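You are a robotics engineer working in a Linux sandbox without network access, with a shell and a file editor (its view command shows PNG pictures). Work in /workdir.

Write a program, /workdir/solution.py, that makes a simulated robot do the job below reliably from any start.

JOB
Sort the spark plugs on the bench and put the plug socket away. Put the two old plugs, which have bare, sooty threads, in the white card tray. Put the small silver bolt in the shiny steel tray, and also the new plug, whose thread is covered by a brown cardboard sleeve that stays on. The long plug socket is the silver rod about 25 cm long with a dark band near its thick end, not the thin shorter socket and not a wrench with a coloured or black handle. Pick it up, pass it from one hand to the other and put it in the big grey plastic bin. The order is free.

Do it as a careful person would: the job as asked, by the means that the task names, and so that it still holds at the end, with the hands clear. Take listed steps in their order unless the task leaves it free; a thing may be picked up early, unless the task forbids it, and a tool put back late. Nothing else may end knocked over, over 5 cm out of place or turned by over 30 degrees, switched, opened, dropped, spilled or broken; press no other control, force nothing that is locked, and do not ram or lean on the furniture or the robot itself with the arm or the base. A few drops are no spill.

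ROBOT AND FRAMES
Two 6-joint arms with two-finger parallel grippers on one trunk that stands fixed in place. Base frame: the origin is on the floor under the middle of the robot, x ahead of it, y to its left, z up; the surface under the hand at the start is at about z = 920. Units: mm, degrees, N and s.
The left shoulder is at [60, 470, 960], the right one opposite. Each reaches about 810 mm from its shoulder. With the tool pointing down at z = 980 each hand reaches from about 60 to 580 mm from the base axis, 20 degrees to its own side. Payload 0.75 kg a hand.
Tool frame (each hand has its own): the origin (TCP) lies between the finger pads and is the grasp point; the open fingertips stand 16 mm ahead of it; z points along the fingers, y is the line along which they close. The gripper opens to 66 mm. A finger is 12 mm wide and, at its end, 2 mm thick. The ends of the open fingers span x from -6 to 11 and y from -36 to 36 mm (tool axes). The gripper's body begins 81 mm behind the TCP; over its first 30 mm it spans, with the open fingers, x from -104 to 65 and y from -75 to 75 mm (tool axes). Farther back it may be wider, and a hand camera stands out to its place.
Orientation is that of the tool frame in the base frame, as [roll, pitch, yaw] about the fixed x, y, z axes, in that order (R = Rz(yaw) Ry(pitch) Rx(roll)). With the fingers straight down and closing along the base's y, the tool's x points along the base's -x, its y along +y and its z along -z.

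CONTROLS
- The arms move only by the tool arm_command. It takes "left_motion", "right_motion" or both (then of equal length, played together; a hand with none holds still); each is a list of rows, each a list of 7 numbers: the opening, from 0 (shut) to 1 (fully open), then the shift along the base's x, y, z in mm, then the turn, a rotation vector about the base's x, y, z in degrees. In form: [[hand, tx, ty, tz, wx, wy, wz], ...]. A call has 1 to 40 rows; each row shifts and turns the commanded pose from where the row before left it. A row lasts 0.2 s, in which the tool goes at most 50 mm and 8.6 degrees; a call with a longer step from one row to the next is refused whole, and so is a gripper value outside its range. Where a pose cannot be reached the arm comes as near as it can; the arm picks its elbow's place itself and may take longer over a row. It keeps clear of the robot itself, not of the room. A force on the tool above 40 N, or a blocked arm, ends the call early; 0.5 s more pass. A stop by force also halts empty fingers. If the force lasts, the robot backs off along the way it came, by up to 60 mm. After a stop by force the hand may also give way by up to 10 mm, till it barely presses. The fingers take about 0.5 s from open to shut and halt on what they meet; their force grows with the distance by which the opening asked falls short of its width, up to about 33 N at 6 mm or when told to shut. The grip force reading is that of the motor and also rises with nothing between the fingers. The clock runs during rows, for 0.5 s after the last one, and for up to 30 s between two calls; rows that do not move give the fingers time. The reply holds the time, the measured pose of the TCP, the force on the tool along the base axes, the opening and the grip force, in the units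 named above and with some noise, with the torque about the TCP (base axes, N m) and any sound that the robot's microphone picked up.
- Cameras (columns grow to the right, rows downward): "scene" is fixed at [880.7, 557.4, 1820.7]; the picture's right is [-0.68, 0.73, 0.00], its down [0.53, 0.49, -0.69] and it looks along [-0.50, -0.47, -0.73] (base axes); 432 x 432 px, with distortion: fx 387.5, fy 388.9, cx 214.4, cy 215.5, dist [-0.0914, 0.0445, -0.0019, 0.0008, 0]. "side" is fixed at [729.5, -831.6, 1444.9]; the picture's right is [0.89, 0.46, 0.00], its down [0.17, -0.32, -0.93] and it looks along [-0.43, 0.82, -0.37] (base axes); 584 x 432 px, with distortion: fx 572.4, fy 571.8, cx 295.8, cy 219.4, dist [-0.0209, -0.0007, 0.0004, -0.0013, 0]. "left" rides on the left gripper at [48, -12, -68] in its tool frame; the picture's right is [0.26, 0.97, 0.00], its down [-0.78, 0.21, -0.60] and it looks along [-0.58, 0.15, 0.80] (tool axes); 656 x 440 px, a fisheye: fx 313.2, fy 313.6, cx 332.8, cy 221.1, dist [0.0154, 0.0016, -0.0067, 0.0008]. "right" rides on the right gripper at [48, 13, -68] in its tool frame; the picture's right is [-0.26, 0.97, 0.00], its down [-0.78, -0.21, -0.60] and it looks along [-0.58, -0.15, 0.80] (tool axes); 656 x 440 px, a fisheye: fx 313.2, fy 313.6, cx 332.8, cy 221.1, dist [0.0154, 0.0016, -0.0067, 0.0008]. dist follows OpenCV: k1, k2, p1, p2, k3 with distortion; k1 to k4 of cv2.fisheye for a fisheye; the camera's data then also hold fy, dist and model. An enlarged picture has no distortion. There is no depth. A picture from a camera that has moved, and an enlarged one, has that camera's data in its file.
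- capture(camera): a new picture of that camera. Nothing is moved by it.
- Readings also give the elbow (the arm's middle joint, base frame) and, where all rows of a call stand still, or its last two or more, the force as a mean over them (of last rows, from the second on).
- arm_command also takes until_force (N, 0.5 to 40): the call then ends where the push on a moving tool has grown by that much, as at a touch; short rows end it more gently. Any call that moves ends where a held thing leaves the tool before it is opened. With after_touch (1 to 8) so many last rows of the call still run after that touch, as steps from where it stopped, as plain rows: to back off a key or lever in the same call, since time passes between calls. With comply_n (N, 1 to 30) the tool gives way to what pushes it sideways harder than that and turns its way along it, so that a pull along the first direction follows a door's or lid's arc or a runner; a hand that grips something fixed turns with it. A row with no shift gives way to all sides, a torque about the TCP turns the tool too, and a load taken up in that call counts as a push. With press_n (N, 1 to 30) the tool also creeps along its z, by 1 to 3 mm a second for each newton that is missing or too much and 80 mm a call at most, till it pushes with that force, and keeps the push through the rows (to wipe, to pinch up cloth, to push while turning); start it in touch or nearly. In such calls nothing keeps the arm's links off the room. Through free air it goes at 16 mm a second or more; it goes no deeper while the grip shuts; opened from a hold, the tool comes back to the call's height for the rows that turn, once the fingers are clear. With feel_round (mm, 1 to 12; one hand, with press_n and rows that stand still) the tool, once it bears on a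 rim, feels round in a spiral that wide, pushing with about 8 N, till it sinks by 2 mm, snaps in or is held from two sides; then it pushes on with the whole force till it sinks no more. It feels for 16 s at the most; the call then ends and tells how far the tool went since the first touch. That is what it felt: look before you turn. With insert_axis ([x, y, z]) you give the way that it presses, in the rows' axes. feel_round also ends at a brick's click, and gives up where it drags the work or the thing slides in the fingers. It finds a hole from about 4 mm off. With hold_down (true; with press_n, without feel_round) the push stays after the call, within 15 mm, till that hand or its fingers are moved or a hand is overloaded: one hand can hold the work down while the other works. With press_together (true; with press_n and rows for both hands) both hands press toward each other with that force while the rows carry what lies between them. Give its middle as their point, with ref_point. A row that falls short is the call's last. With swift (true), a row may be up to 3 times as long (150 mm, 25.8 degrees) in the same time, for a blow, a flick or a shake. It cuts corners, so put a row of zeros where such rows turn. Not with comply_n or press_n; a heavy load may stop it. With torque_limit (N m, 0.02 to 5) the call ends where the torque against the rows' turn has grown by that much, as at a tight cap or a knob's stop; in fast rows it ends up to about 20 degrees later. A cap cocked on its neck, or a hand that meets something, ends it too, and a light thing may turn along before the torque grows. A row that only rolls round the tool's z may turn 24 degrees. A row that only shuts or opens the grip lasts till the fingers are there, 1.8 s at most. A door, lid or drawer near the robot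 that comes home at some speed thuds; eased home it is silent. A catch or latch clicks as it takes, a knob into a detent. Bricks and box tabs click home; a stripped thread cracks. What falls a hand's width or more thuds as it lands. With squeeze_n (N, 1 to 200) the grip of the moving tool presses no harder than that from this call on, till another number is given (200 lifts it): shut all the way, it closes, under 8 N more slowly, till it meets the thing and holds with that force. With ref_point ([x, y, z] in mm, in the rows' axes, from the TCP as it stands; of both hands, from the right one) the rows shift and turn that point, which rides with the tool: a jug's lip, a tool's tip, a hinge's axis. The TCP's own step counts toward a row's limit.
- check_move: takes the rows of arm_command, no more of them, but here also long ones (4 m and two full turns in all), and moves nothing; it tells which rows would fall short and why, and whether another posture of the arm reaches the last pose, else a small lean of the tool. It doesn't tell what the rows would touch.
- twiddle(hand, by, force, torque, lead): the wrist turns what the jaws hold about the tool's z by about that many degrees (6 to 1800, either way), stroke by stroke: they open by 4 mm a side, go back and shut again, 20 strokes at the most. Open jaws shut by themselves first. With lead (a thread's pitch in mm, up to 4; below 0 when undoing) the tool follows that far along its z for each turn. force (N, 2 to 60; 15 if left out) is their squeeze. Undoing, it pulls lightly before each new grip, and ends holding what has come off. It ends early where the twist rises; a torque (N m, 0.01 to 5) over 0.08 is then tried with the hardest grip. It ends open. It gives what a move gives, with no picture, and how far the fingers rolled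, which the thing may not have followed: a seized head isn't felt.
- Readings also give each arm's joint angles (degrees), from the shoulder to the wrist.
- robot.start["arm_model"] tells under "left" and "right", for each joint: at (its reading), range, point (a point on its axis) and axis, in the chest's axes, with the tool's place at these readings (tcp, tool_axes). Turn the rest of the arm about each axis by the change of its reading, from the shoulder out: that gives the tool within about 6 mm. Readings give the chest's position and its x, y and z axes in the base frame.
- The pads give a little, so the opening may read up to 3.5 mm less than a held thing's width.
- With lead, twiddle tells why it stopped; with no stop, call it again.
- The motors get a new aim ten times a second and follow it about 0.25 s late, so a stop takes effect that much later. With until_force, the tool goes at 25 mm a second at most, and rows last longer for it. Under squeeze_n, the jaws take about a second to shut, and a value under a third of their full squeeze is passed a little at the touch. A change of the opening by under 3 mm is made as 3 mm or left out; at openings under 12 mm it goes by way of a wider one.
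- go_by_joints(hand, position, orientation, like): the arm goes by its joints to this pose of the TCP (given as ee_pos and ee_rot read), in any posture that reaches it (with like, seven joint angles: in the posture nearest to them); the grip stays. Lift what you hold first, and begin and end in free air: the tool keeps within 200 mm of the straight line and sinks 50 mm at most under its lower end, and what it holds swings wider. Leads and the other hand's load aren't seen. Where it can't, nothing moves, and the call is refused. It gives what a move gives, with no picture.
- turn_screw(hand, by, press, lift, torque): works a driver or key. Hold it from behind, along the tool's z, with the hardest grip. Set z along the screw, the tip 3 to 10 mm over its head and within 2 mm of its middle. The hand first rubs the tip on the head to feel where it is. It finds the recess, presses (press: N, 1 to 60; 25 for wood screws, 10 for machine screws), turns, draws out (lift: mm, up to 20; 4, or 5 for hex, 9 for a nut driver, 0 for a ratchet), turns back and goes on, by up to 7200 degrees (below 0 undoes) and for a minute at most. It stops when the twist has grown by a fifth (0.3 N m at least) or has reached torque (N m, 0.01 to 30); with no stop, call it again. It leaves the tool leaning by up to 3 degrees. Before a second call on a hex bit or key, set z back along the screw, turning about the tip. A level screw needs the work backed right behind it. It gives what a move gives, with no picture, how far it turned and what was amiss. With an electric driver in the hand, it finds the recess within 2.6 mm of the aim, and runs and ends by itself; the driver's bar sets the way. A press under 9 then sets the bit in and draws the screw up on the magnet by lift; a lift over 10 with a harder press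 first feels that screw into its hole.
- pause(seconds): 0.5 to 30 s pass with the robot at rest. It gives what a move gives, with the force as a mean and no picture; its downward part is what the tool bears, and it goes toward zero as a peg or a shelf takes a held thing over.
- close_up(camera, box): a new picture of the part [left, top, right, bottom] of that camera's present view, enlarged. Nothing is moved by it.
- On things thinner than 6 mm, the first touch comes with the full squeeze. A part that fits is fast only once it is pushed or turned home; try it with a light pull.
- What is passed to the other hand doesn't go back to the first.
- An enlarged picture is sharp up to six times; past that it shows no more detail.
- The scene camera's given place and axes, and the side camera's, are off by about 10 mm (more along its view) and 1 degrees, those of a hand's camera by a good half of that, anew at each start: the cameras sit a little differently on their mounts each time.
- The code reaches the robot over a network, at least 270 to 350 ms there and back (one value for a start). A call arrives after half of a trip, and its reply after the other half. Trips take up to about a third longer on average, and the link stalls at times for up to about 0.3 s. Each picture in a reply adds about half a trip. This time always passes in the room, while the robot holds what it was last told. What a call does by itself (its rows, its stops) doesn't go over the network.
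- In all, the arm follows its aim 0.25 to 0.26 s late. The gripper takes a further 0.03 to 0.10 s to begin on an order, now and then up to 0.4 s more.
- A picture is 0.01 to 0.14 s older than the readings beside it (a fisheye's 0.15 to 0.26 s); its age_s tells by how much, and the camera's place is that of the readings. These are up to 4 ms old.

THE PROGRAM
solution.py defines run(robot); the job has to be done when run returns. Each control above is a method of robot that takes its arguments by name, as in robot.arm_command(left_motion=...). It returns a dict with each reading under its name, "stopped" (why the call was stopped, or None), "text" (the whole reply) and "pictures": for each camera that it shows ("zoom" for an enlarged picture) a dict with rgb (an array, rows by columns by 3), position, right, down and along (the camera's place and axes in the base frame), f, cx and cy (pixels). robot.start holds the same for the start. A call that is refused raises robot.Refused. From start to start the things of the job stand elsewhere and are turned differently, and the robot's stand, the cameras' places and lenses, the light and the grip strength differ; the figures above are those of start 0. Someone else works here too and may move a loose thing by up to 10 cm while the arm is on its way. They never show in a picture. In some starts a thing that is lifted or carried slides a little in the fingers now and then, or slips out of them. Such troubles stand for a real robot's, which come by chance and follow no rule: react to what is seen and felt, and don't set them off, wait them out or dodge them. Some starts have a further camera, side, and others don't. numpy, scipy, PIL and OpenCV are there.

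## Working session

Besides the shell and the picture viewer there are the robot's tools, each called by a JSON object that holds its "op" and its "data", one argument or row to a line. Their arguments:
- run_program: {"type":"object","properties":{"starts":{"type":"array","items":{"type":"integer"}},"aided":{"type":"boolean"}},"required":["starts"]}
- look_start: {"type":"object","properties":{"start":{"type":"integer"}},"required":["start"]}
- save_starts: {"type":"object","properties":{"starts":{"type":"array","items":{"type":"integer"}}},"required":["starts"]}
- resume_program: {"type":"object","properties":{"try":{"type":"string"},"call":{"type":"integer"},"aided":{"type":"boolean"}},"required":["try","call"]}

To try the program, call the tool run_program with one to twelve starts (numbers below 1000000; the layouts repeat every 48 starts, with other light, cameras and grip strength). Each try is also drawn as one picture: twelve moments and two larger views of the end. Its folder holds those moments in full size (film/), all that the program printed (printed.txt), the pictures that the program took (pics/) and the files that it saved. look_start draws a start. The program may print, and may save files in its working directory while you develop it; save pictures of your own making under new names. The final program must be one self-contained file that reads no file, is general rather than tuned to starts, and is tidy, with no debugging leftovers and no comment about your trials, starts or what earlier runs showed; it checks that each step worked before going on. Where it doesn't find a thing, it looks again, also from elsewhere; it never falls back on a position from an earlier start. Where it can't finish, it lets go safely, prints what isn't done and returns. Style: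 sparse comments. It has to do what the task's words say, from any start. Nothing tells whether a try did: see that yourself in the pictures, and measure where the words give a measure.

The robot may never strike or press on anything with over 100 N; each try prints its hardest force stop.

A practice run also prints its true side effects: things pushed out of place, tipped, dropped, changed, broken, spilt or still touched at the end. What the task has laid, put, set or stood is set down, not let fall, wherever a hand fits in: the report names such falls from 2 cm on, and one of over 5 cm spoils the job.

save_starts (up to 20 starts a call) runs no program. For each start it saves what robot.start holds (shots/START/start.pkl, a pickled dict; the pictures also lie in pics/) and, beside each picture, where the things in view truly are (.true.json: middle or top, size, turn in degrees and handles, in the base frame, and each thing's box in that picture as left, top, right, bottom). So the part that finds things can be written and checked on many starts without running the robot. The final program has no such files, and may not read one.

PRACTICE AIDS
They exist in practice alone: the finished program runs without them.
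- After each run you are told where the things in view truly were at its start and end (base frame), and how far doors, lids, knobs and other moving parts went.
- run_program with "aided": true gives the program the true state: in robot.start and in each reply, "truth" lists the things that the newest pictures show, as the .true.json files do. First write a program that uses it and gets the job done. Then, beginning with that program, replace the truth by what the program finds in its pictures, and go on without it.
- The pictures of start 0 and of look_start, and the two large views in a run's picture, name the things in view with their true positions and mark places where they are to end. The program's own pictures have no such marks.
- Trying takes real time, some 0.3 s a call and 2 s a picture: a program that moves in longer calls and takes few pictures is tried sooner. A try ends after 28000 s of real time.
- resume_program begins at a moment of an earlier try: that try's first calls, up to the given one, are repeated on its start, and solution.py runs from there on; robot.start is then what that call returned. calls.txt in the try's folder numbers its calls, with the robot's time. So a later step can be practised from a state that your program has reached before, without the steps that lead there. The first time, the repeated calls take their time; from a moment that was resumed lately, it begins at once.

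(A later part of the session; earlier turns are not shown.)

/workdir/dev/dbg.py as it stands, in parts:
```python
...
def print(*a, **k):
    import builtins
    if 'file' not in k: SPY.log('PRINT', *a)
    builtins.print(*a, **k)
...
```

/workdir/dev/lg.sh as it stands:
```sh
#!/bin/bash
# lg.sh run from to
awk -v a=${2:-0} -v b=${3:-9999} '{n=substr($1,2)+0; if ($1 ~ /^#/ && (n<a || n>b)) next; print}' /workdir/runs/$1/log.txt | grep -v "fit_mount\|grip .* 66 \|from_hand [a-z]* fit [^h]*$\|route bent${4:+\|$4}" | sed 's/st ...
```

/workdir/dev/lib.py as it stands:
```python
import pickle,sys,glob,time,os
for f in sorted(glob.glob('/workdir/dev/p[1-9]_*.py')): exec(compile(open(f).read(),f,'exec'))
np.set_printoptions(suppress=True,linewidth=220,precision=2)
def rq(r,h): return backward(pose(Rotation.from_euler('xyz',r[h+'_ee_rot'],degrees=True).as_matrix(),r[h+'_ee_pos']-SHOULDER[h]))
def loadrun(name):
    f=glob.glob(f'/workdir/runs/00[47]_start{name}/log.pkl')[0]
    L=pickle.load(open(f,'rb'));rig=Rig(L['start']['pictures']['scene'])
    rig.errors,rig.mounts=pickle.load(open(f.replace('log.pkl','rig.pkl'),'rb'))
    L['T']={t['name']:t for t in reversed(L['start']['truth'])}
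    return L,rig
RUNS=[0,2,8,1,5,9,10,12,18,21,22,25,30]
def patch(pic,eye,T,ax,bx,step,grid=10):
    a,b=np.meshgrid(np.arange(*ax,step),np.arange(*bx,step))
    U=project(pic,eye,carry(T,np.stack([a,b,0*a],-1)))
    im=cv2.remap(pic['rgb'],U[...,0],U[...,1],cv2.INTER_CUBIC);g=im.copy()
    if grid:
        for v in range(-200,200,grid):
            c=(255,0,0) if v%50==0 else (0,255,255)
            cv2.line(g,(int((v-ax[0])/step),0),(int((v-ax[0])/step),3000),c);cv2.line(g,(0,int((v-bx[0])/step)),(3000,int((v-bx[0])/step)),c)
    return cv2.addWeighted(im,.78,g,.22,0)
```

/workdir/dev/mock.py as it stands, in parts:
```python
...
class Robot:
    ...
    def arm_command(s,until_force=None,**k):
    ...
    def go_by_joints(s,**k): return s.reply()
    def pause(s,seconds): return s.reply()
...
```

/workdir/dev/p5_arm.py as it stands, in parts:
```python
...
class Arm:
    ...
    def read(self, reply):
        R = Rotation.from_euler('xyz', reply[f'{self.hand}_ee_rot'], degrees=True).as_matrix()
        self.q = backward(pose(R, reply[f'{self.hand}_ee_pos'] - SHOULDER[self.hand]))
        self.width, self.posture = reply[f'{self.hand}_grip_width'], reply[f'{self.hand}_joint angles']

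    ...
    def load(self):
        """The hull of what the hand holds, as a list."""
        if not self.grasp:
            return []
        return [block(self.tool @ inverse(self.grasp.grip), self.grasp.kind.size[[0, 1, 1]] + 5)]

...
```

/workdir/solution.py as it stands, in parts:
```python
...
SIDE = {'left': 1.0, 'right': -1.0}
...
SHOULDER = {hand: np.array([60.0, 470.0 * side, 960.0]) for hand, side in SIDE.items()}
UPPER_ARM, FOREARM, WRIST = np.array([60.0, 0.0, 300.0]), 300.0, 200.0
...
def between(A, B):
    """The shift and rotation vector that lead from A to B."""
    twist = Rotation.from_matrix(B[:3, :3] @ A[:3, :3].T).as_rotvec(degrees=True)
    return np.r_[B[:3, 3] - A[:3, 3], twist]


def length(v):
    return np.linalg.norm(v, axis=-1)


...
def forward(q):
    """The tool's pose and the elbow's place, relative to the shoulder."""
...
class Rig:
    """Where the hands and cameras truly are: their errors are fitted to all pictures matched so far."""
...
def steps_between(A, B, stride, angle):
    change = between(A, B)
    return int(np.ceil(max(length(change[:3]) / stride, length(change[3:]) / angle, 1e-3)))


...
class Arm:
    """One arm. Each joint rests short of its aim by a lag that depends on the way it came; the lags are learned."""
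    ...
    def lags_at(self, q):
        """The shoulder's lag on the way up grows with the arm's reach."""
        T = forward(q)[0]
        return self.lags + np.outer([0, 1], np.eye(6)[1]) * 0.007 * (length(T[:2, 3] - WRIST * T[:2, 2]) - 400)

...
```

View /workdir/runs/015_start1/film.png

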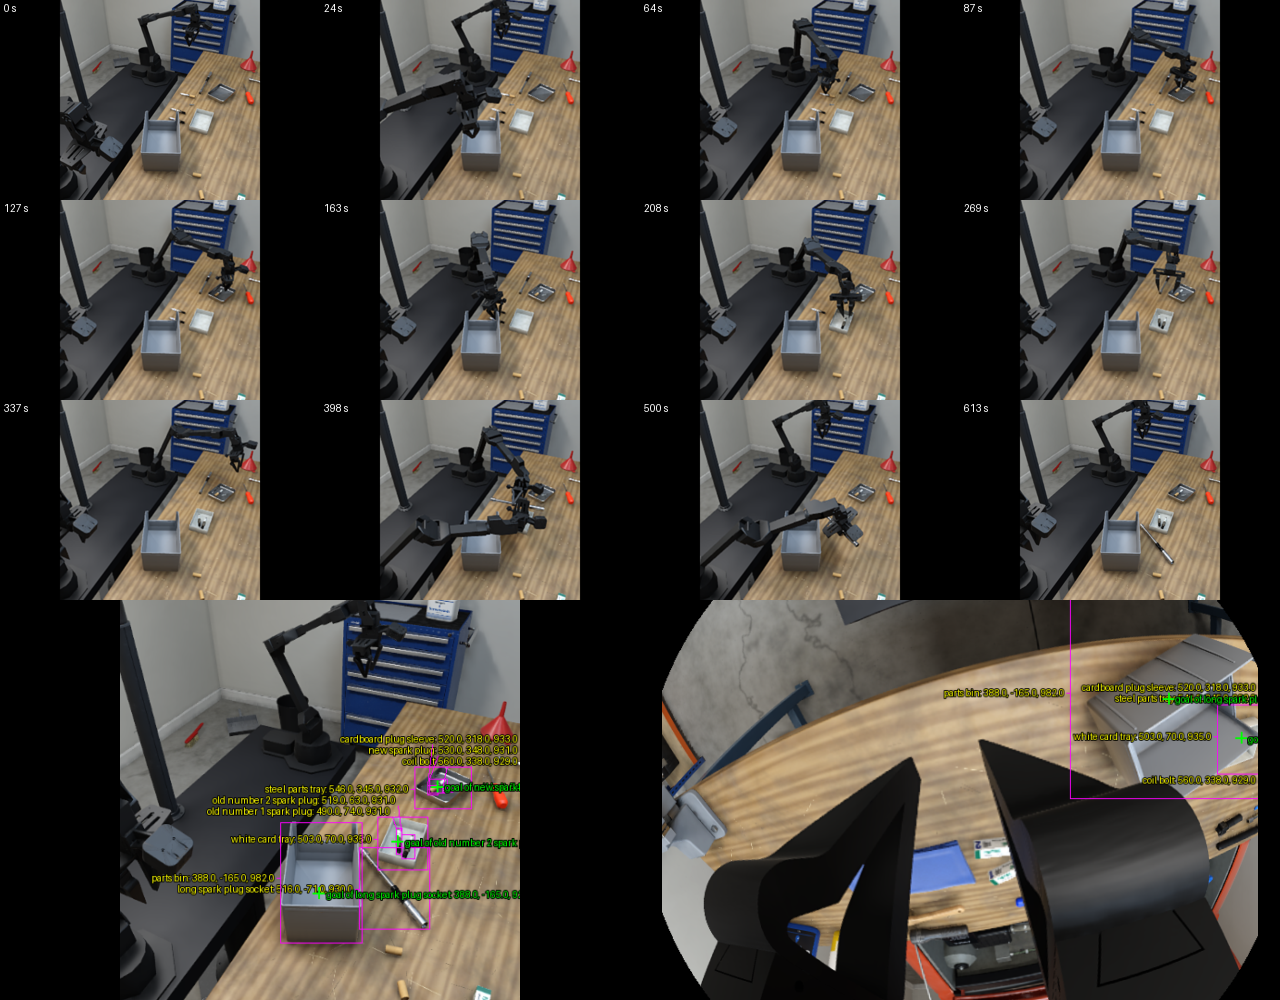

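```bash
cd /workdir; dev/lg.sh 015_start10 100 400 'search\|locate\|face_bin' | cut -c1-150; echo; dev/lg.sh 015_start12 40 400 'search\|locate\|face_bin' | cut -c1-150
```

```text
#109 187s approach left old plug cost 1.8 [0 -4 0 2 6 6 -3 -11 9 -4] miss [-0.3 -0.9 1.3]
#112 192s grip left 0 pad [364.2 98.4 921 ]
#114 195s check_hold left w 14.6 held err[2 2 -0] slope 90/92 
#114 195s route heights [50 51 44 55 66 68 61 63 65 58 51 60] 
#116 202s from_hand left fit 0.74 0.9mm 0.3deg held err[3 2 -0] slope 88/94 
#118 205s approach left white tray cost 1.0 [10 6 -179 10 -1 -0] miss [-0.2 -1.8 0 ]
#118 205s check_hold left w 14.6 held err[3 3 -1] slope 88/93 
#120 208s grip left 24 pad [525.1 160.6 933.8]
#121 210s truth moved old number 1 spark plug [526.0, 164.0, 940.0] [524.0, 163.0, 931.0] 171.0 tilt 92 hands [523.9, 159.7, 950.3] [244.6, -469.2, 11
#133 236s approach left plug socket cost 1.3 [-15 0 0 -0] miss [0 -0.1 0.5]
#136 240s grip left 0 pad [426.5 415.2 920.6]
#138 243s check_hold left w 11.2 held err[2 -6 -0] slope 89/90 
#138 243s route heights [66 81 104 108 116 104 102 94 104 113] 
#139 252s route heights [272 271 267 263 260 256 252 248 243 239 234 229 223 216 209 200 190 197 194 189 155 137] 
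#143 264s check_hold left w 11.2 held err[7 -4 6] slope 98/81 
#144 267s grip right 0 pad [375.1 174.9 1021.4]
#145 269s grip left 50 pad [398.8 126.8 1031.4]
#149 280s check_hold right w 14.8 held err[7 -8 -5] slope 98/83 
#149 280s route heights [102 96 118 147 148 151 155 204 170 183 181] 
#151 292s !! ['row 5 (right hand): F 40 N; the commande'] elbows 92.0 31.3
#151 292s PRINT Setback: the right arm was stopped (row 5 (right hand): F 40 N).
#152 293s !! ['stopped (right hand): F 40 N; the commanded pose is'] elbows 92.0 33.9
#153 294s reset right [-0.2 -0 -13.1] was [0.4 0.8 -14.8] time: 294.2 left_ee_pos: [249.4, 469.4, 1191.5] left_ee_rot:
#164 294s route heights [195 190 175 181 163] 
#165 302s !! ['row 3 (right hand): F 40 N; the commande'] elbows 92.0 33.9
#165 302s PRINT Setback: the right arm was stopped (row 3 (right hand): F 40 N).
#167 306s reset right [-0.3 1.2 -9.6] was [0 0.3 -0.9] time: 305.6 left_ee_pos: [249.4, 469.5, 1191.5] left_ee_rot:
#178 306s route heights [189 184 176 181 163] 
#180 322s !! ['row 2 (right hand): F 40 N; the commande'] elbows 92.0 33.3
#180 322s PRINT Setback: the right arm was stopped (row 2 (right hand): F 40 N).
#182 326s reset right [0.4 0.8 -8 ] was [-0.1 0.1 -0.2] time: 325.5 left_ee_pos: [249.5, 469.5, 1191.4] left_ee_rot:
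#194 326s from_hand right fit 0.63 2.6mm 0.3deg held err[11 1 -5] slope 91/107 
#205 326s route heights [179 173 171 159 183 196 209 197 160 122 101 79 52] 
#213 394s from_hand right fit 0.67 1.3mm 0.3deg held err[1 11 -2] slope 93/103 
#217 401s !! ['row 4 (right hand): F 40 N; the commande'] elbows 92.0 37.5
#217 401s PRINT Setback: the right arm was stopped (row 4 (right hand): F 40 N).
#222 409s reset right [-0.9 -0.8 -8.8] was [-1.6 -0.3 2.7] time: 408.6 left_ee_pos: [249.7, 469.4, 1191.2] left_ee_rot:
#234 409s from_hand right fit 0.67 3.1mm 0.6deg held err[0 10 -4] slope 94/101 
#245 409s PRINT Setback: no free way for the right arm.
#258 426s from_hand right fit 0.70 1.0mm 0.3deg held err[1 10 -2] slope 95/101 
#269 426s route heights [63 103 125 173 199 177 183 140 90 54] 
#270 449s !! ['row 38 (right hand): F 40 N; the command'] elbows 92.0 33.8
#270 449s PRINT Setback: the right arm was stopped (row 38 (right hand): F 40 N).
#272 453s reset right [-1.4 -0.5 -9.5] was [-0.3 0 -1 ] time: 452.7 left_ee_pos: [249.7, 469.4, 1191.2] left_ee_rot:
#284 453s from_hand right fit 0.68 3.9mm 0.5deg held err[2 10 -6] slope 94/102 
#295 453s PRINT Setback: no free way for the right arm.
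#308 470s from_hand right fit 0.69 3.5mm 0.3deg held err[1 9 -5] slope 94/103 
#319 470s PRINT Setback: no free way for the right arm.
#320 486s !! ['row 4 (right hand): F 40 N; the commande'] elbows 92.0 34.3
#320 486s PRINT The right hand isn't clear: the right arm was stopped (row 4 (right hand): F 40 N).
#320 486s PRINT Not done: the plug socket isn't known to be in the bin.
#320 486s end cpu 84 wall 959

#44 75s from_hand left fit 0.79 3.2mm 0.1deg held err[4 1 -1] slope 83/99 
#47 80s approach left steel tray cost 1.3 [-2 15 2 19 -6 -11] miss [0.6 0.2 -1.3] 
#47 80s check_hold left w 14.7 held err[4 0 -1] slope 84/99 
#49 83s grip left 26 pad [663.2 282.1 932.2]
#50 85s truth moved new spark plug [666.0, 282.0, 937.0] [670.0, 280.0, 931.0] -175.0 tilt 93 hands [662.4, 288.5, 951.9] [243.7, -469.8, 1191.4]
#64 126s approach left bolt cost 2.9 [-4 -35 0 -6 -0 -5 11 13 9 -11] miss [-1.5 -0.2 -2.4]
#67 132s grip left 0 pad [511.2 80 926.5]
#68 134s truth moved coil bolt [515.0, 84.0, 925.0] [518.0, 80.0, 925.0] -71.0 tilt 79 hands [506.3, 76.8, 940.6] [243.0, -470.2, 1192.1]
#69 135s check_hold left w 10.3 held err[4 -1 -3] slope 90/79 
#69 135s route heights [52 48 51 56 53 51 51 53 65 61 49 47 47 56] 
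#73 160s from_hand left fit 0.85 0.3mm 0.1deg held err[4 2 -2] slope 94/80 
#76 164s approach left steel tray cost 0.0 [-0 -5 36 -1 4 -2] miss [-1.3 -0.3 2.6] 
#76 164s check_hold left w 9.8 held err[5 2 -2] slope 94/80 
#78 166s grip left 22 pad [640.3 276.1 929.7]
#93 215s approach left old plug cost 12.4 [-15 -45 0 -11 -14 12 0 -17 7 7] miss [-1.2 -1.1 -1.4]
#96 222s grip left 22 pad [470.2 -70 932.7]
#99 227s grip left 0 pad [471.7 -69.3 930.2]
#101 230s check_hold left w 8.7 held err[1 -2 -5] slope 90/90 
#101 230s route heights [45 45 55 69 66 61] 
#104 246s !! ['row 2 (left hand): F 40 N; the commanded'] elbows 36.9 92.4
#104 246s PRINT Setback: the left arm was stopped (row 2 (left hand): F 40 N).
#106 250s reset left [-0.9 1.4 -12.1] was [0.5 0.2 -0.7] time: 249.8 left_ee_pos: [592.6, 13.1, 969.5] left_ee_rot: [
#116 250s route heights [63 61 60] 
#117 260s !! ['row 13 (left hand): F 40 N; the commande'] elbows 33.1 92.4
#117 260s PRINT Setback: the left arm was stopped (row 13 (left hand): F 40 N).
#119 263s reset left [-0.2 0.2 -6.5] was [0.4 0 1.4] time: 263.0 left_ee_pos: [593.5, 12.4, 988.9] left_ee_rot: [
#129 263s route heights [65 63 61 61] 
#131 276s from_hand left fit 0.77 0.5mm 0.2deg held err[1 -0 -6] slope 86/93 
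#137 286s approach left white tray cost 6.1 [-13 -20 -10 -4 -3 8] miss [0.2 0.2 0.4]
#137 286s check_hold left w 8.6 held err[1 -1 -6] slope 87/91 
#139 292s grip left 22 pad [602 3.5 943.9]
#140 294s truth moved old number 2 spark plug [615.0, -1.0, 941.0] [615.0, 1.0, 931.0] -100.0 tilt 93 hands [596.3, 8.6, 960.0] [242.7, -470.3, 1192.3
#151 321s approach left plug socket cost 1.3 [-15 -0 180 0] miss [-1.4 0.8 1.4]
#153 326s grip left 0 pad [526.2 309.6 919.4]
#155 329s check_hold left w 11.3 held err[4 1 1] slope 90/90 
#155 329s route heights [67 80 124 124 129 138 124 94 79 79] 
#157 343s route heights [270 267 259 251 242 233 223 211 197 180 168 143 112 103] 
#161 352s check_hold left w 11.3 held err[1 -2 -2] slope 88/93 
#162 354s grip right 0 pad [484.6 98.9 990.3]
#163 356s grip left 50 pad [535.4 84.7 989.3]
#167 365s check_hold right w 16.5 held err[3 -1 -2] slope 88/94 
#167 365s route heights [73 72 77 80 90 126 170 212 185 158 167 178 174] 
#169 380s truth moved parts bin [503.0, -348.0, 982.0] [496.0, -364.0, 982.0] -21.0 tilt 0 hands [246.4, 469.4, 1190.5] [471.9, -428.1, 1105.5]
#170 380s from_hand right fit 0.72 1.6mm 0.3deg held err[3 -4 -10] slope 90/113 
#171 380s route heights [175 171 171 171 180 198 225] 
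#173 386s from_hand right fit 0.86 1.3mm 0.2deg held err[1 -2 -10] slope 91/112 
#174 386s route heights [210 187 177 176 175 174 183] 
#177 395s approach right bin cost 0.0 [-0 -0 0 -0 0 -5] miss [-1.3 -1.4 0 ]
#177 395s check_hold right w 15.4 held err[2 -4 -10] slope 90/113 
#179 400s grip right 27 pad [477.2 -397.3 971.1]
#180 401s truth moved long spark plug socket [493.0, -369.0, 973.0] [492.0, -370.0, 966.0] -22.0 tilt 107 hands [245.5, 469.5, 1191.1] [482.0, -390.3,
#194 436s approach left old plug cost 6.9 [1 -28 0 -4 -15 10 -30 9 -16 -7] miss [-0.1 -2 1.9]
#197 443s grip left 0 pad [467.5 3.1 923.6]
#199 446s check_hold left w 14.7 held err[1 -1 -1] slope 91/91 
#199 446s route heights [51 53 66 63 70 70 70] 
#202 460s from_hand left fit 0.88 0.6mm 0.0deg held err[2 2 -2] slope 74/108 
#204 464s approach left white tray cost 6.0 [-15 9 -33 9 -16 -12] miss [-0.3 0.2 -2.4] 
#204 464s check_hold left w 14.2 held err[2 1 -2] slope 74/108 
#206 472s grip left 25 pad [619.8 27 939.6]
#207 474s truth moved old number 1 spark plug [619.0, 31.0, 941.0] [623.0, 32.0, 931.0] -125.0 tilt 93 hands [615.6, 33.1, 955.8] [244.3, -470.0, 1194
#210 482s !! ['row 19 (left hand): F 40 N; the commande'] elbows 41.4 91.7
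#210 482s PRINT Setback: the left arm was stopped (row 19 (left hand): F 40 N).
#215 493s !! ['row 8 (left hand): F 40 N; the commanded'] elbows 41.0 91.8
#215 493s PRINT Setback: the left arm was stopped (row 8 (left hand): F 40 N).
#219 506s reset left [1.2 1.1 -14.4] was [3.1 0.6 -3.3] time: 505.6 left_ee_pos: [582.1, 47.8, 1021.8] left_ee_rot: 
#220 512s PRINT Setback: something holds the left arm back.
#233 521s PRINT Done: the plugs and the bolt are in their trays, and the plug socket is in the bin.
#233 521s end cpu 60 wall 810
```

```bash
cd /workdir/dev; cat ed.py; cat t22.py | head -40; python3 - <<'E'
import json,glob,numpy as np
exec(open('/workdir/dev/lib.py').read()) if False else None
import os
rows=[]
for s in range(40):
    fs=glob.glob('/workdir/shots/%d/**/*.true.json'%s,recursive=True)
    T={}
    for f in fs:
        d=json.load(open(f))
        for t in (d if isinstance(d,list) else d.get('things',d.get('truth',[]))):
            T[t['name']]=t
    def dist(n):
        if n not in T: return (-1,-1)
        c=np.array(T[n].get('centre',T[n].get('middle')))[:2]
        return int(np.hypot(*(c-[60,470]))),int(np.hypot(*(c-[60,-470])))
    print(s,'white',dist('white card tray'),'steel',dist('steel parts tray'),'bin',dist('parts bin'),'o1',dist('old number 1 spark plug'),'o2',dist('old number 2 spark plug'),'bolt',dist('coil bolt')[0],'rod',dist('long spark plug socket')[0])
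E
```

```text
def sub(f,a,b,n=1):
    s=open(f).read(); assert s.count(a)>=1,(f,a); open(f,'w').write(s.replace(a,b) if n==0 else s.replace(a,b,n))
def cut(f,a,b,new):
    s=open(f).read(); i=s.index(a); j=s.index(b,i) if b else len(s); open(f,'w').write(s[:i]+new+s[j:])
P1,P2,P3,P4,P5,P6,P7='p1_geometry.py p2_camera.py p3_things.py p4_plan.py p5_arm.py p6_sight.py p7_job.py'.split()
exec(open('lib.py').read())
for f in sorted(glob.glob(sys.argv[1] if len(sys.argv)>1 else '/workdir/runs/01[34]_*/force.txt')):
  bad={int(l.split()[0][1:]) for l in open(f.replace('force.txt','log.txt')) if '!!' in l}
  for h in SIDE:
    A=np.array([[float(x) for x in [w[0]]+w[2:]] for w in map(str.split,open(f)) if w[1]==h]);R={}
    for a,b in zip(A,A[1:]):
        d=b-a
        if abs(d[2])<.8 or abs(d[4])<.8 or b[0] in bad or b[4]>88: continue
        q=np.array([b[1]*-SIDE[h],b[2],b[4],0,0,0]);T=forward(q)[0];w=T[:3,3]-WRIST*T[:3,2]
        Fr=b[8:]@w/length(w);M=Fr*2*.303*np.sin(np.radians(b[4]-11.3)/2)
        R.setdefault('%s%s'%('+-'[int(d[2]<0)],'+-'[int(d[4]<0)]),[]).append(M)
    print(f.split('/')[-2],h,{k:'%.1f(%d)'%(np.median(v),len(v)) for k,v in sorted(R.items())})
0 white (637, 729) steel (525, 918) bin (786, 442) o1 (478, 647) o2 (546, 597) bolt 455 rod 371
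1 white (598, 697) steel (501, 947) bin (715, 448) o1 (478, 647) o2 (546, 597) bolt 455 rod 371
2 white (759, 717) steel (609, 972) bin (846, 550) o1 (619, 621) o2 (686, 584) bolt 596 rod 490
3 white (579, 768) steel (504, 911) bin (716, 570) o1 (478, 647) o2 (546, 597) bolt 455 rod 371
4 white (548, 808) steel (489, 1064) bin (664, 464) o1 (441, 691) o2 (506, 639) bolt 426 rod 369
5 white (555, 711) steel (447, 962) bin (671, 438) o1 (408, 671) o2 (476, 615) bolt 385 rod 319
6 white (580, 722) steel (420, 951) bin (696, 473) o1 (408, 671) o2 (476, 615) bolt 385 rod 319
7 white (688, 743) steel (578, 874) bin (777, 435) o1 (549, 630) o2 (616, 586) bolt 526 rod 429
8 white (721, 682) steel (597, 819) bin (872, 401) o1 (628, 550) o2 (698, 513) bolt 595 rod 462
9 white (569, 801) steel (490, 967) bin (699, 478) o1 (441, 691) o2 (506, 639) bolt 426 rod 369
10 white (568, 767) steel (495, 949) bin (648, 515) o1 (478, 647) o2 (546, 597) bolt 455 rod 371
11 white (600, 769) steel (465, 965) bin (709, 470) o1 (478, 647) o2 (546, 597) bolt 455 rod 371
12 white (729, 751) steel (622, 953) bin (930, 459) o1 (619, 621) o2 (686, 584) bolt 596 rod 490
13 white (646, 724) steel (510, 869) bin (784, 415) o1 (518, 603) o2 (587, 555) bolt 488 rod 381
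14 white (515, 805) steel (503, 977) bin (688, 479) o1 (441, 691) o2 (506, 639) bolt 426 rod 369
15 white (597, 699) steel (482, 896) bin (757, 412) o1 (478, 647) o2 (546, 597) bolt 455 rod 371
16 white (524, 756) steel (419, 964) bin (720, 399) o1 (448, 625) o2 (518, 571) bolt 418 rod 322
17 white (685, 706) steel (566, 910) bin (781, 440) o1 (549, 630) o2 (616, 586) bolt 526 rod 429
18 white (564, 776) steel (499, 1013) bin (671, 452) o1 (478, 647) o2 (546, 597) bolt 455 rod 371
19 white (692, 667) steel (511, 875) bin (883, 373) o1 (559, 561) o2 (629, 516) bolt 524 rod 396
20 white (639, 780) steel (559, 940) bin (757, 469) o1 (549, 630) o2 (616, 586) bolt 526 rod 429
21 white (625, 711) steel (497, 972) bin (781, 413) o1 (518, 603) o2 (587, 555) bolt 488 rod 381
22 white (767, 741) steel (614, 924) bin (853, 493) o1 (619, 621) o2 (686, 584) bolt 596 rod 490
23 white (545, 771) steel (434, 932) bin (678, 439) o1 (448, 625) o2 (518, 571) bolt 418 rod 322
24 white (709, 786) steel (607, 952) bin (810, 534) o1 (619, 621) o2 (686, 584) bolt 596 rod 490
25 white (622, 747) steel (510, 874) bin (694, 484) o1 (478, 647) o2 (546, 597) bolt 455 rod 371
26 white (717, 782) steel (621, 996) bin (824, 509) o1 (619, 621) o2 (686, 584) bolt 596 rod 490
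27 white (712, 649) steel (552, 818) bin (821, 389) o1 (559, 561) o2 (629, 516) bolt 524 rod 396
28 white (607, 721) steel (480, 998) bin (734, 441) o1 (478, 647) o2 (546, 597) bolt 455 rod 371
29 white (595, 762) steel (512, 971) bin (701, 488) o1 (478, 647) o2 (546, 597) bolt 455 rod 371
30 white (884, 502) steel (691, 670) bin (1116, 349) o1 (827, 349) o2 (899, 340) bolt 772 rod 578
31 white (550, 684) steel (479, 848) bin (717, 411) o1 (490, 580) o2 (561, 528) bolt 453 rod 332
32 white (530, 786) steel (485, 1050) bin (690, 474) o1 (441, 691) o2 (506, 639) bolt 426 rod 369
33 white (545, 715) steel (470, 877) bin (687, 449) o1 (448, 625) o2 (518, 571) bolt 418 rod 322
34 white (632, 770) steel (539, 993) bin (711, 550) o1 (477, 715) o2 (540, 666) bolt 468 rod 419
35 white (653, 627) steel (548, 744) bin (810, 434) o1 (578, 492) o2 (650, 445) bolt 532 rod 373
36 white (709, 711) steel (539, 958) bin (810, 455) o1 (549, 630) o2 (616, 586) bolt 526 rod 429
37 white (706, 734) steel (552, 938) bin (768, 448) o1 (549, 630) o2 (616, 586) bolt 526 rod 429
38 white (638, 721) steel (495, 904) bin (667, 499) o1 (478, 647) o2 (546, 597) bolt 455 rod 371
39 white (710, 735) steel (612, 958) bin (882, 498) o1 (619, 621) o2 (686, 584) bolt 596 rod 490
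```

```bash
cd /workdir/dev; cat > exp_fric.py <<'E'

def run(robot):
    np.set_printoptions(suppress=True, linewidth=200, precision=1)
    rig = Rig(robot.start['pictures']['scene'])
    out = open('exp.txt', 'w')
    def P(*a): print(*a, file=out, flush=True)
    for hand in SIDE:
        arm = Arm(robot, hand, rig)
        A, B = np.array([0, 22, 66, 0, 45, 0.]), np.array([0, 43, 26, 0, 55, 0.])
        def radial(r):
            T = forward(arm.q)[0]; w = T[:3, 3] - WRIST * T[:3, 2]
            return np.dot(r[hand + '_ft_force'], w) / length(w)
        def cmd(aims, **k):
            rows, last = [], forward(arm.aim)[0]
            for aim in aims:
                T = forward(aim)[0]; c = steps_between(last, T, 48, 8.3)
                rows += [[1.0, *map(float, between(last, T) / c)]] * c; last = T
            for i in range(0, len(rows), 40):
                r = robot.arm_command(**{hand + '_motion': rows[i:i + 40]}, **k); arm.read(r)
                if r['stopped']:
                    return r
            arm.aim = aims[-1]
            return r
        def absolute(q):
            T = forward(q)[0]
            r = robot.go_by_joints(hand=hand, position=(T[:3, 3] + SHOULDER[hand]).tolist(), like=list(arm.posture),
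                orientation=Rotation.from_matrix(T[:3, :3]).as_euler('xyz', degrees=True).tolist())
            arm.read(r); arm.aim = q
            return r
        def home():
            for k in range(6):
                r = absolute(A)
                if not r['stopped']: return k
                P('   home stopped at', arm.q)
        home()
        # hysteresis loops of shoulder and elbow
        M = np.array([0, 36, 48, 0, 50, 0.])
        cmd([M])
        for d in ([6, 6], [-6, -6], [-6, -6], [6, 6], [6, -6], [-6, 6], [0, 5], [0, -5], [5, 0], [-5, 0]):
            aim = arm.aim + np.r_[0, d, 0, 0, 0]; r = cmd([(arm.aim + aim) / 2, aim])
            P(hand, d, 'q', arm.q[1:3], 'lag', (arm.q - arm.aim)[1:3], 'M %.2f' % (radial(r) * .303 * np.sin(np.radians(arm.q[2] - 11.3) / 2)), bool(r['stopped']))
            if r['stopped']: break
        for name, n, k in (('plain', 8, {}), ('plain', 38, {}), ('comply', 20, dict(comply_n=30))):
            home(); t = robot.pause(seconds=0.5)['time']
            r = cmd(list(np.linspace(A, B, n + 1)[1:]), **k)
            P(hand, name, n, 'ended', arm.q[1:3], 'F %.0f' % radial(r), (r['stopped'] or '')[:90], '%.0fs' % (r['time'] - t))
        home(); r = absolute(B); P(hand, 'joints ended', arm.q[1:3], 'F %.0f' % radial(r), (r['stopped'] or '')[:90])
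        for n, hold in ((10, 1), (10, 2), (20, 1)):
            home(); t = robot.pause(seconds=0.5)['time']
            for a, b in ((A, B), (B, A)):
                aims = []
                steps = np.linspace(a, b, n + 1)
                for low, high in zip(steps, steps[1:]):
                    corner = (low + high) / 2; corner[1:3] = np.minimum(low, high)[1:3]
                    up, down = arm.lags_at(low)
                    aims += [low - down] * hold + [corner - down] * hold + [corner - up] * hold + [high - up] * hold
                r = cmd(aims)
                P(hand, 'stairs', n, hold, 'ended', arm.q[1:3], 'F %.0f' % radial(r), (r['stopped'] or '')[:90], '%.0fs' % (r['time'] - t))
                if r['stopped']: break
        home()
E
cat p[1-7]_*.py exp_fric.py > ../solution.py
```

```text
(no output)
```

{"op": "run_program", "data": {
  "starts": [1,10,12],
  "aided": true
}}

```text
start 1: the program ran to its end; ended at 252 s after 77 calls; force stops 3, the hardest at 40 N; side effects: none; picture: runs/016_start1/film.png
truly, at the start (base frame, mm): old number 1 spark plug middle [365.0, 101.0, 927.0], turned -90.0 degrees; white card tray middle [504.0, 68.0, 935.0], turned 92.0 degrees; old number 2 spark plug middle [385.0, 31.0, 927.0], turned -90.0 degrees; coil bolt middle [415.0, 184.0, 925.0], turned -90.0 degrees; steel parts tray middle [545.0, 344.0, 932.0], turned 71.0 degrees; new spark plug middle [365.0, 252.0, 927.0], turned -87.0 degrees; long spark plug socket middle [429.0, 425.0, 929.0], turned 0.0 degrees; parts bin middle [389.0, -165.0, 982.0], turned -157.0 degrees; cardboard plug sleeve middle [397.0, 251.0, 929.0], turned -87.0 degrees; number 2 plug box middle [610.0, -470.0, 932.0], turned 80.0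 degrees; end flap middle [621.0, -408.0, 947.0], turned to 100.0 degrees (shut 0.0, open 170.0); cardboard plug sleeve middle [614.0, -304.0, 927.0], turned -150.0 degrees; end flap middle [669.0, -403.0, 953.0], turned to 130.0 degrees (shut 0.0, open 170.0); cardboard plug sleeve middle [573.0, -230.0, 927.0], turned -80.0 degrees
truly, at the end (base frame, mm): old number 1 spark plug middle [365.0, 101.0, 927.0], turned -90.0 degrees; white card tray middle [504.0, 68.0, 935.0], turned 92.0 degrees; old number 2 spark plug middle [385.0, 31.0, 927.0], turned -90.0 degrees; coil bolt middle [415.0, 184.0, 925.0], turned -90.0 degrees; steel parts tray middle [545.0, 344.0, 932.0], turned 71.0 degrees; new spark plug middle [365.0, 252.0, 927.0], turned -87.0 degrees; long spark plug socket middle [429.0, 425.0, 929.0], turned 0.0 degrees; parts bin middle [389.0, -165.0, 982.0], turned -157.0 degrees; number 1 plug box middle [689.0, -458.0, 932.0], turned 110.0 degrees; end flap middle [669.0, -401.0, 953.0], turned to 130.0 degrees (shut 0.0, open 170.0); end flap middle [621.0, -408.0, 947.0], turned to 100.0 degrees (shut 0.0, open 170.0); number 2 plug box middle [610.0, -470.0, 932.0], turned 80.0 degrees; red screwdriver middle [685.0, 415.0, 933.0], turned -31.0 degrees; end flap middle [750.0, -350.0, 932.0], turned to 0.0 degrees (shut 0.0, open 170.0); short extension bar middle [715.0, 579.0, 928.0], turned -90.0 degrees; spare yellow fuse middle [797.0, 400.0, 922.0], turned -90.0 degrees
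truly, parts that move: end flap turns from 0 (shut) to 170 (open) degrees: 100 at the start, 100 to 100 on the way, 100 at the end; end flap turns from 0 (shut) to 170 (open) degrees: 130 at the start, 130 to 130 on the way, 130 at the end; end flap turns from 0 (shut) to 170 (open) degrees: 130 at the start, 130 to 130 on the way, 130 at the end; end flap turns from 0 (shut) to 170 (open) degrees: 130 at the start, 130 to 130 on the way, 130 at the end; end flap turns from 0 (shut) to 170 (open) degrees: 0 at the start, 0 to 0 on the way, 0 at the end

start 10: the program ran to its end; ended at 251 s after 78 calls; force stops 3, the hardest at 40 N; side effects: none; picture: runs/016_start10/film.png
truly, at the start (base frame, mm): old number 1 spark plug middle [365.0, 101.0, 927.0], turned -90.0 degrees; white card tray middle [524.0, 141.0, 935.0], turned 70.0 degrees; old number 2 spark plug middle [385.0, 31.0, 927.0], turned -90.0 degrees; coil bolt middle [415.0, 184.0, 925.0], turned -90.0 degrees; steel parts tray middle [541.0, 349.0, 932.0], turned -5.0 degrees; new spark plug middle [365.0, 252.0, 927.0], turned -87.0 degrees; long spark plug socket middle [429.0, 425.0, 929.0], turned 0.0 degrees; parts bin middle [400.0, -82.0, 982.0], turned 84.0 degrees; cardboard plug sleeve middle [397.0, 251.0, 929.0], turned -87.0 degrees; number 2 plug box middle [610.0, -470.0, 932.0], turned 80.0 degrees; end flap middle [621.0, -408.0, 947.0], turned to 100.0 degrees (shut 0.0, open 170.0); cardboard plug sleeve middle [614.0, -304.0, 927.0], turned -150.0 degrees; end flap middle [669.0, -403.0, 953.0], turned to 130.0 degrees (shut 0.0, open 170.0); cardboard plug sleeve middle [573.0, -230.0, 927.0], turned -80.0 degrees
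truly, at the end (base frame, mm): old number 1 spark plug middle [365.0, 101.0, 927.0], turned -90.0 degrees; white card tray middle [524.0, 141.0, 935.0], turned 70.0 degrees; old number 2 spark plug middle [385.0, 31.0, 927.0], turned -90.0 degrees; coil bolt middle [415.0, 184.0, 925.0], turned -90.0 degrees; steel parts tray middle [541.0, 349.0, 932.0], turned -5.0 degrees; new spark plug middle [365.0, 252.0, 927.0], turned -87.0 degrees; long spark plug socket middle [429.0, 425.0, 929.0], turned 0.0 degrees; parts bin middle [400.0, -82.0, 982.0], turned 84.0 degrees; end flap middle [671.0, -403.0, 953.0], turned to 130.0 degrees (shut 0.0, open 170.0); number 1 plug box middle [691.0, -460.0, 932.0], turned 109.0 degrees; end flap middle [621.0, -408.0, 947.0], turned to 100.0 degrees (shut 0.0, open 170.0); number 2 plug box middle [610.0, -470.0, 932.0], turned 80.0 degrees; red screwdriver middle [685.0, 415.0, 933.0], turned -31.0 degrees; short extension bar middle [715.0, 579.0, 928.0], turned -90.0 degrees; end flap middle [750.0, -350.0, 932.0], turned to 0.0 degrees (shut 0.0, open 170.0); spare yellow fuse middle [797.0, 400.0, 922.0], turned -90.0 degrees
truly, parts that move: end flap turns from 0 (shut) to 170 (open) degrees: 100 at the start, 100 to 100 on the way, 100 at the end; end flap turns from 0 (shut) to 170 (open) degrees: 130 at the start, 130 to 130 on the way, 130 at the end; end flap turns from 0 (shut) to 170 (open) degrees: 130 at the start, 130 to 130 on the way, 130 at the end; end flap turns from 0 (shut) to 170 (open) degrees: 130 at the start, 130 to 130 on the way, 130 at the end; end flap turns from 0 (shut) to 170 (open) degrees: 0 at the start, 0 to 0 on the way, 0 at the end

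start 12: the program ran to its end; ended at 265 s after 79 calls; force stops 2, the hardest at 40 N; side effects: plug box flap was changed; picture: runs/016_start12/film.png
truly, at the start (base frame, mm): old number 1 spark plug middle [465.0, 1.0, 927.0], turned -90.0 degrees; white card tray middle [632.0, 18.0, 935.0], turned -6.0 degrees; old number 2 spark plug middle [485.0, -69.0, 927.0], turned -90.0 degrees; coil bolt middle [515.0, 84.0, 925.0], turned -90.0 degrees; steel parts tray middle [652.0, 277.0, 932.0], turned -88.0 degrees; new spark plug middle [465.0, 152.0, 927.0], turned -87.0 degrees; long spark plug socket middle [529.0, 325.0, 929.0], turned 0.0 degrees; parts bin middle [503.0, -348.0, 982.0], turned -20.0 degrees; cardboard plug sleeve middle [497.0, 151.0, 929.0], turned -87.0 degrees
truly, at the end (base frame, mm): old number 1 spark plug middle [465.0, 1.0, 927.0], turned -90.0 degrees; white card tray middle [632.0, 18.0, 935.0], turned -6.0 degrees; old number 2 spark plug middle [485.0, -69.0, 927.0], turned -90.0 degrees; coil bolt middle [515.0, 84.0, 925.0], turned -90.0 degrees; steel parts tray middle [652.0, 277.0, 932.0], turned -88.0 degrees; new spark plug middle [465.0, 152.0, 927.0], turned -87.0 degrees; long spark plug socket middle [529.0, 325.0, 929.0], turned 0.0 degrees; parts bin middle [489.0, -424.0, 982.0], turned -22.0 degrees; end flap middle [719.0, -515.0, 933.0], turned to 26.3 degrees (shut 0.0, open 170.0); end flap middle [769.0, -503.0, 953.0], turned to 130.0 degrees (shut 0.0, open 170.0); cardboard plug sleeve middle [714.0, -404.0, 927.0], turned -150.0 degrees; number 2 plug box middle [710.0, -570.0, 932.0], turned 82.0 degrees; short extension bar middle [815.0, 479.0, 928.0], turned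 -90.0 degrees; cardboard plug sleeve middle [673.0, -330.0, 927.0], turned -80.0 degrees; number 1 plug box middle [790.0, -560.0, 932.0], turned 110.0 degrees; end flap middle [850.0, -450.0, 932.0], turned to 0.0 degrees (shut 0.0, open 170.0)
truly, parts that move: end flap turns from 0 (shut) to 170 (open) degrees: 100 at the start, 100 to 100 on the way, 100 at the end; end flap turns from 0 (shut) to 170 (open) degrees: 130 at the start, 130 to 130 on the way, 130 at the end; end flap turns from 0 (shut) to 170 (open) degrees: 0 at the start, 0 to 0 on the way, 0 at the end; end flap turns from 0 (shut) to 170 (open) degrees: 26.3 at the start, 26.3 to 26.3 on the way, 26.3 at the end
```

```bash
cd /workdir/runs; for d in 016_*; do echo $d; sed 's/stopped in //; s/the force on the tool passed its limit at/F/; s/(the readings.*//' $d/exp.txt; done
```

```text
016_start1
left [6, 6] q [41.9 54.7] lag [-0.1  0.7] M 0.72 False
left [-6, -6] q [38.8 49.1] lag [2.8 1.1] M 0.02 False
left [-6, -6] q [32.9 42.4] lag [2.9 0.4] M -0.13 False
left [6, 6] q [35.9 49. ] lag [-0.1  1. ] M -0.48 False
left [6, -6] q [42.2 43.2] lag [0.2 1.2] M -2.61 False
left [-6, 6] q [39.1 47.6] lag [ 3.1 -0.4] M 2.88 False
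left [0, 5] q [39.  52.7] lag [ 3.  -0.3] M 3.27 False
left [0, -5] q [38.8 48.9] lag [2.8 0.9] M -0.13 False
left [5, 0] q [41.6 48.2] lag [0.6 0.2] M -1.22 False
left [-5, 0] q [39.6 47.3] lag [ 3.6 -0.7] M 0.03 False
left plain 8 ended [43.1 27.4] F -32  2s
left plain 38 ended [43.4 26.7] F -30  8s
left comply 20 ended [43.4 26.9] F -29  5s
left joints ended [43.1 27.5] F -31 
left stairs 10 1 ended [43.5 26.5] F -31  9s
left stairs 10 1 ended [22.8 66.2] F 8  18s
left stairs 10 2 ended [44.5 25. ] F -28  18s
left stairs 10 2 ended [23.3 65.8] F 3  35s
left stairs 20 1 ended [44.2 25.4] F 9  18s
left stairs 20 1 ended [22.9 66.3] F 8  36s
right [6, 6] q [43.  52.7] lag [ 1.  -1.3] M 0.58 False
right [-6, -6] q [39.1 48.3] lag [3.1 0.3] M -0.48 False
right [-6, -6] q [32.5 43.7] lag [2.5 1.7] M -0.71 False
right [6, 6] q [37.1 46.4] lag [ 1.1 -1.6] M 0.09 False
right [6, -6] q [43.  41.9] lag [ 1.  -0.1] M -2.59 False
right [-6, 6] q [39.  47.9] lag [ 3.  -0.1] M 3.24 False
right [0, 5] q [38.7 53.2] lag [2.7 0.2] M 3.33 False
right [0, -5] q [38.4 49.1] lag [2.4 1.1] M -0.86 False
right [5, 0] q [41.1 49. ] lag [0.1 1. ] M -1.72 False
right [-5, 0] q [39.8 47.6] lag [ 3.8 -0.4] M -0.62 False
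right plain 8 ended [44.4 25.5] F -31  2s
right plain 38 ended [43.7 26.8] F -5  8s
right comply 20 ended [43.5 26.8] F -33  5s
right joints ended [44.1 26.6] F 16 
right stairs 10 1 ended [42.8 27.7] F 8  9s
right stairs 10 1 ended [39.7 32.6] F -5 row 11 (right hand): F 40 N (the readin 12s
right stairs 10 2 ended [43.6 26.7] F 12  18s
right stairs 10 2 ended [40.1 31.8] F -36 row 11 (right hand): F 40 N (the readin 21s
right stairs 20 1 ended [38.4 33.9] F 9 row 27 (right hand): F 40 N (the readin 15s
016_start10
left [6, 6] q [42.5 53.8] lag [ 0.5 -0.2] M 0.51 False
left [-6, -6] q [38.8 49. ] lag [2.8 1. ] M -0.24 False
left [-6, -6] q [32.9 42.8] lag [2.9 0.8] M -0.40 False
left [6, 6] q [36.3 48.2] lag [0.3 0.2] M 0.60 False
left [6, -6] q [42.3 43.2] lag [0.3 1.2] M -2.54 False
left [-6, 6] q [38.9 47.9] lag [ 2.9 -0.1] M 2.77 False
left [0, 5] q [38.9 52.8] lag [ 2.9 -0.2] M 3.12 False
left [0, -5] q [38.8 48.4] lag [2.8 0.4] M -0.66 False
left [5, 0] q [41.3 48.1] lag [0.3 0.1] M 0.64 False
left [-5, 0] q [39.  48.3] lag [3.  0.3] M 0.66 False
left plain 8 ended [43.3 27.1] F -32  2s
left plain 38 ended [44.1 25.4] F -30  8s
left comply 20 ended [43.5 26.6] F -30  5s
left joints ended [43.6 26.4] F -31 
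left stairs 10 1 ended [43.7 26.8] F 4  9s
left stairs 10 1 ended [23.3 65.9] F 10  18s
left stairs 10 2 ended [43.1 28.2] F 10  18s
left stairs 10 2 ended [22.8 65.8] F 6  35s
left stairs 20 1 ended [44.  26.3] F -16  18s
left stairs 20 1 ended [22.9 65.6] F 4  35s
right [6, 6] q [41.4 52.8] lag [-0.6 -1.2] M 2.36 False
right [-6, -6] q [39.  49.2] lag [3.  1.2] M -0.30 False
right [-6, -6] q [33.1 42.6] lag [3.1 0.6] M -0.45 False
right [6, 6] q [36.  48.6] lag [0.  0.6] M 0.70 False
right [6, -6] q [42.1 43.4] lag [0.1 1.4] M -2.81 False
right [-6, 6] q [39.2 47.7] lag [ 3.2 -0.3] M 3.10 False
right [0, 5] q [39.  52.8] lag [ 3.  -0.2] M 2.77 False
right [0, -5] q [38.8 48.4] lag [2.8 0.4] M -0.24 False
right [5, 0] q [41.5 48.7] lag [0.5 0.7] M -3.04 False
right [-5, 0] q [39.  48.5] lag [3.  0.5] M 0.96 False
right plain 8 ended [43.  27.6] F -33  2s
right plain 38 ended [43.4 27. ] F -32  8s
right comply 20 ended [43.1 27.4] F -35  5s
right joints ended [43.5 26.6] F -34 
right stairs 10 1 ended [44.2 25.6] F 5  9s
right stairs 10 1 ended [38.4 33.5] F -36 row 11 (right hand): F 40 N (the readin 12s
right stairs 10 2 ended [44.3 26.3] F -6  18s
right stairs 10 2 ended [38.9 30.4] F -14 row 13 (right hand): F 40 N (the readin 21s
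right stairs 20 1 ended [43.8 26.5] F -32  18s
right stairs 20 1 ended [42.  26.6] F -33 row 7 (right hand): F 40 N (the reading 20s
016_start12
left [6, 6] q [42.  54.3] lag [0.  0.3] M 0.48 False
left [-6, -6] q [38.4 50.4] lag [2.4 2.4] M -0.40 False
left [-6, -6] q [32.8 42.9] lag [2.8 0.9] M 0.14 False
left [6, 6] q [36.3 48. ] lag [0.3 0. ] M 0.57 False
left [6, -6] q [42.1 43.3] lag [0.1 1.3] M -2.73 False
left [-6, 6] q [39.2 47.7] lag [ 3.2 -0.3] M 3.11 False
left [0, 5] q [39.1 52.4] lag [ 3.1 -0.6] M 3.10 False
left [0, -5] q [38.9 49.1] lag [2.9 1.1] M -0.02 False
left [5, 0] q [41.6 48.5] lag [0.6 0.5] M -2.66 False
left [-5, 0] q [39.5 48.3] lag [3.5 0.3] M -0.29 False
left plain 8 ended [43.7 26.2] F -33  2s
left plain 38 ended [43.5 26.6] F -34  8s
left comply 20 ended [43.2 27.3] F -34  5s
left joints ended [43.  27.7] F -34 
left stairs 10 1 ended [43.6 27.4] F -34  9s
left stairs 10 1 ended [41.3 29.3] F -31 row 7 (left hand): F 40 N 
left stairs 10 2 ended [42.9 28.7] F 11  18s
left stairs 10 2 ended [22.8 66.2] F 8  35s
left stairs 20 1 ended [43.7 26.6] F 0  18s
left stairs 20 1 ended [40.1 33. ] F -3 row 15 (left hand): F 40 N (the reading 21s
right [6, 6] q [42.6 53.7] lag [ 0.6 -0.3] M 1.45 False
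right [-6, -6] q [38.8 49. ] lag [2.8 1. ] M -0.45 False
right [-6, -6] q [33.  42.2] lag [3.  0.2] M -0.55 False
right [6, 6] q [36.7 47.4] lag [ 0.7 -0.6] M 0.78 False
right [6, -6] q [43.  41.8] lag [ 1.  -0.2] M -2.66 False
right [-6, 6] q [39.3 47. ] lag [ 3.3 -1. ] M 3.08 False
right [0, 5] q [39.  52.5] lag [ 3.  -0.5] M 3.13 False
right [0, -5] q [38.7 48.9] lag [2.7 0.9] M -0.75 False
right [5, 0] q [41.8 48. ] lag [0.8 0. ] M 0.02 False
right [-5, 0] q [39.4 48. ] lag [3.4 0. ] M -0.48 False
right plain 8 ended [43.6 26.7] F -32  2s
right plain 38 ended [43.5 26.9] F -17  8s
right comply 20 ended [43.6 26.7] F -30  5s
right joints ended [42.9 28.5] F -32 
right stairs 10 1 ended [42.7 28.1] F 4  9s
right stairs 10 1 ended [23.1 65.3] F 8  18s
right stairs 10 2 ended [43.  28.3] F -7  18s
right stairs 10 2 ended [23.  65.8] F 9  36s
right stairs 20 1 ended [43.4 27.5] F -14  18s
right stairs 20 1 ended [22.9 65.9] F 7  35s
```

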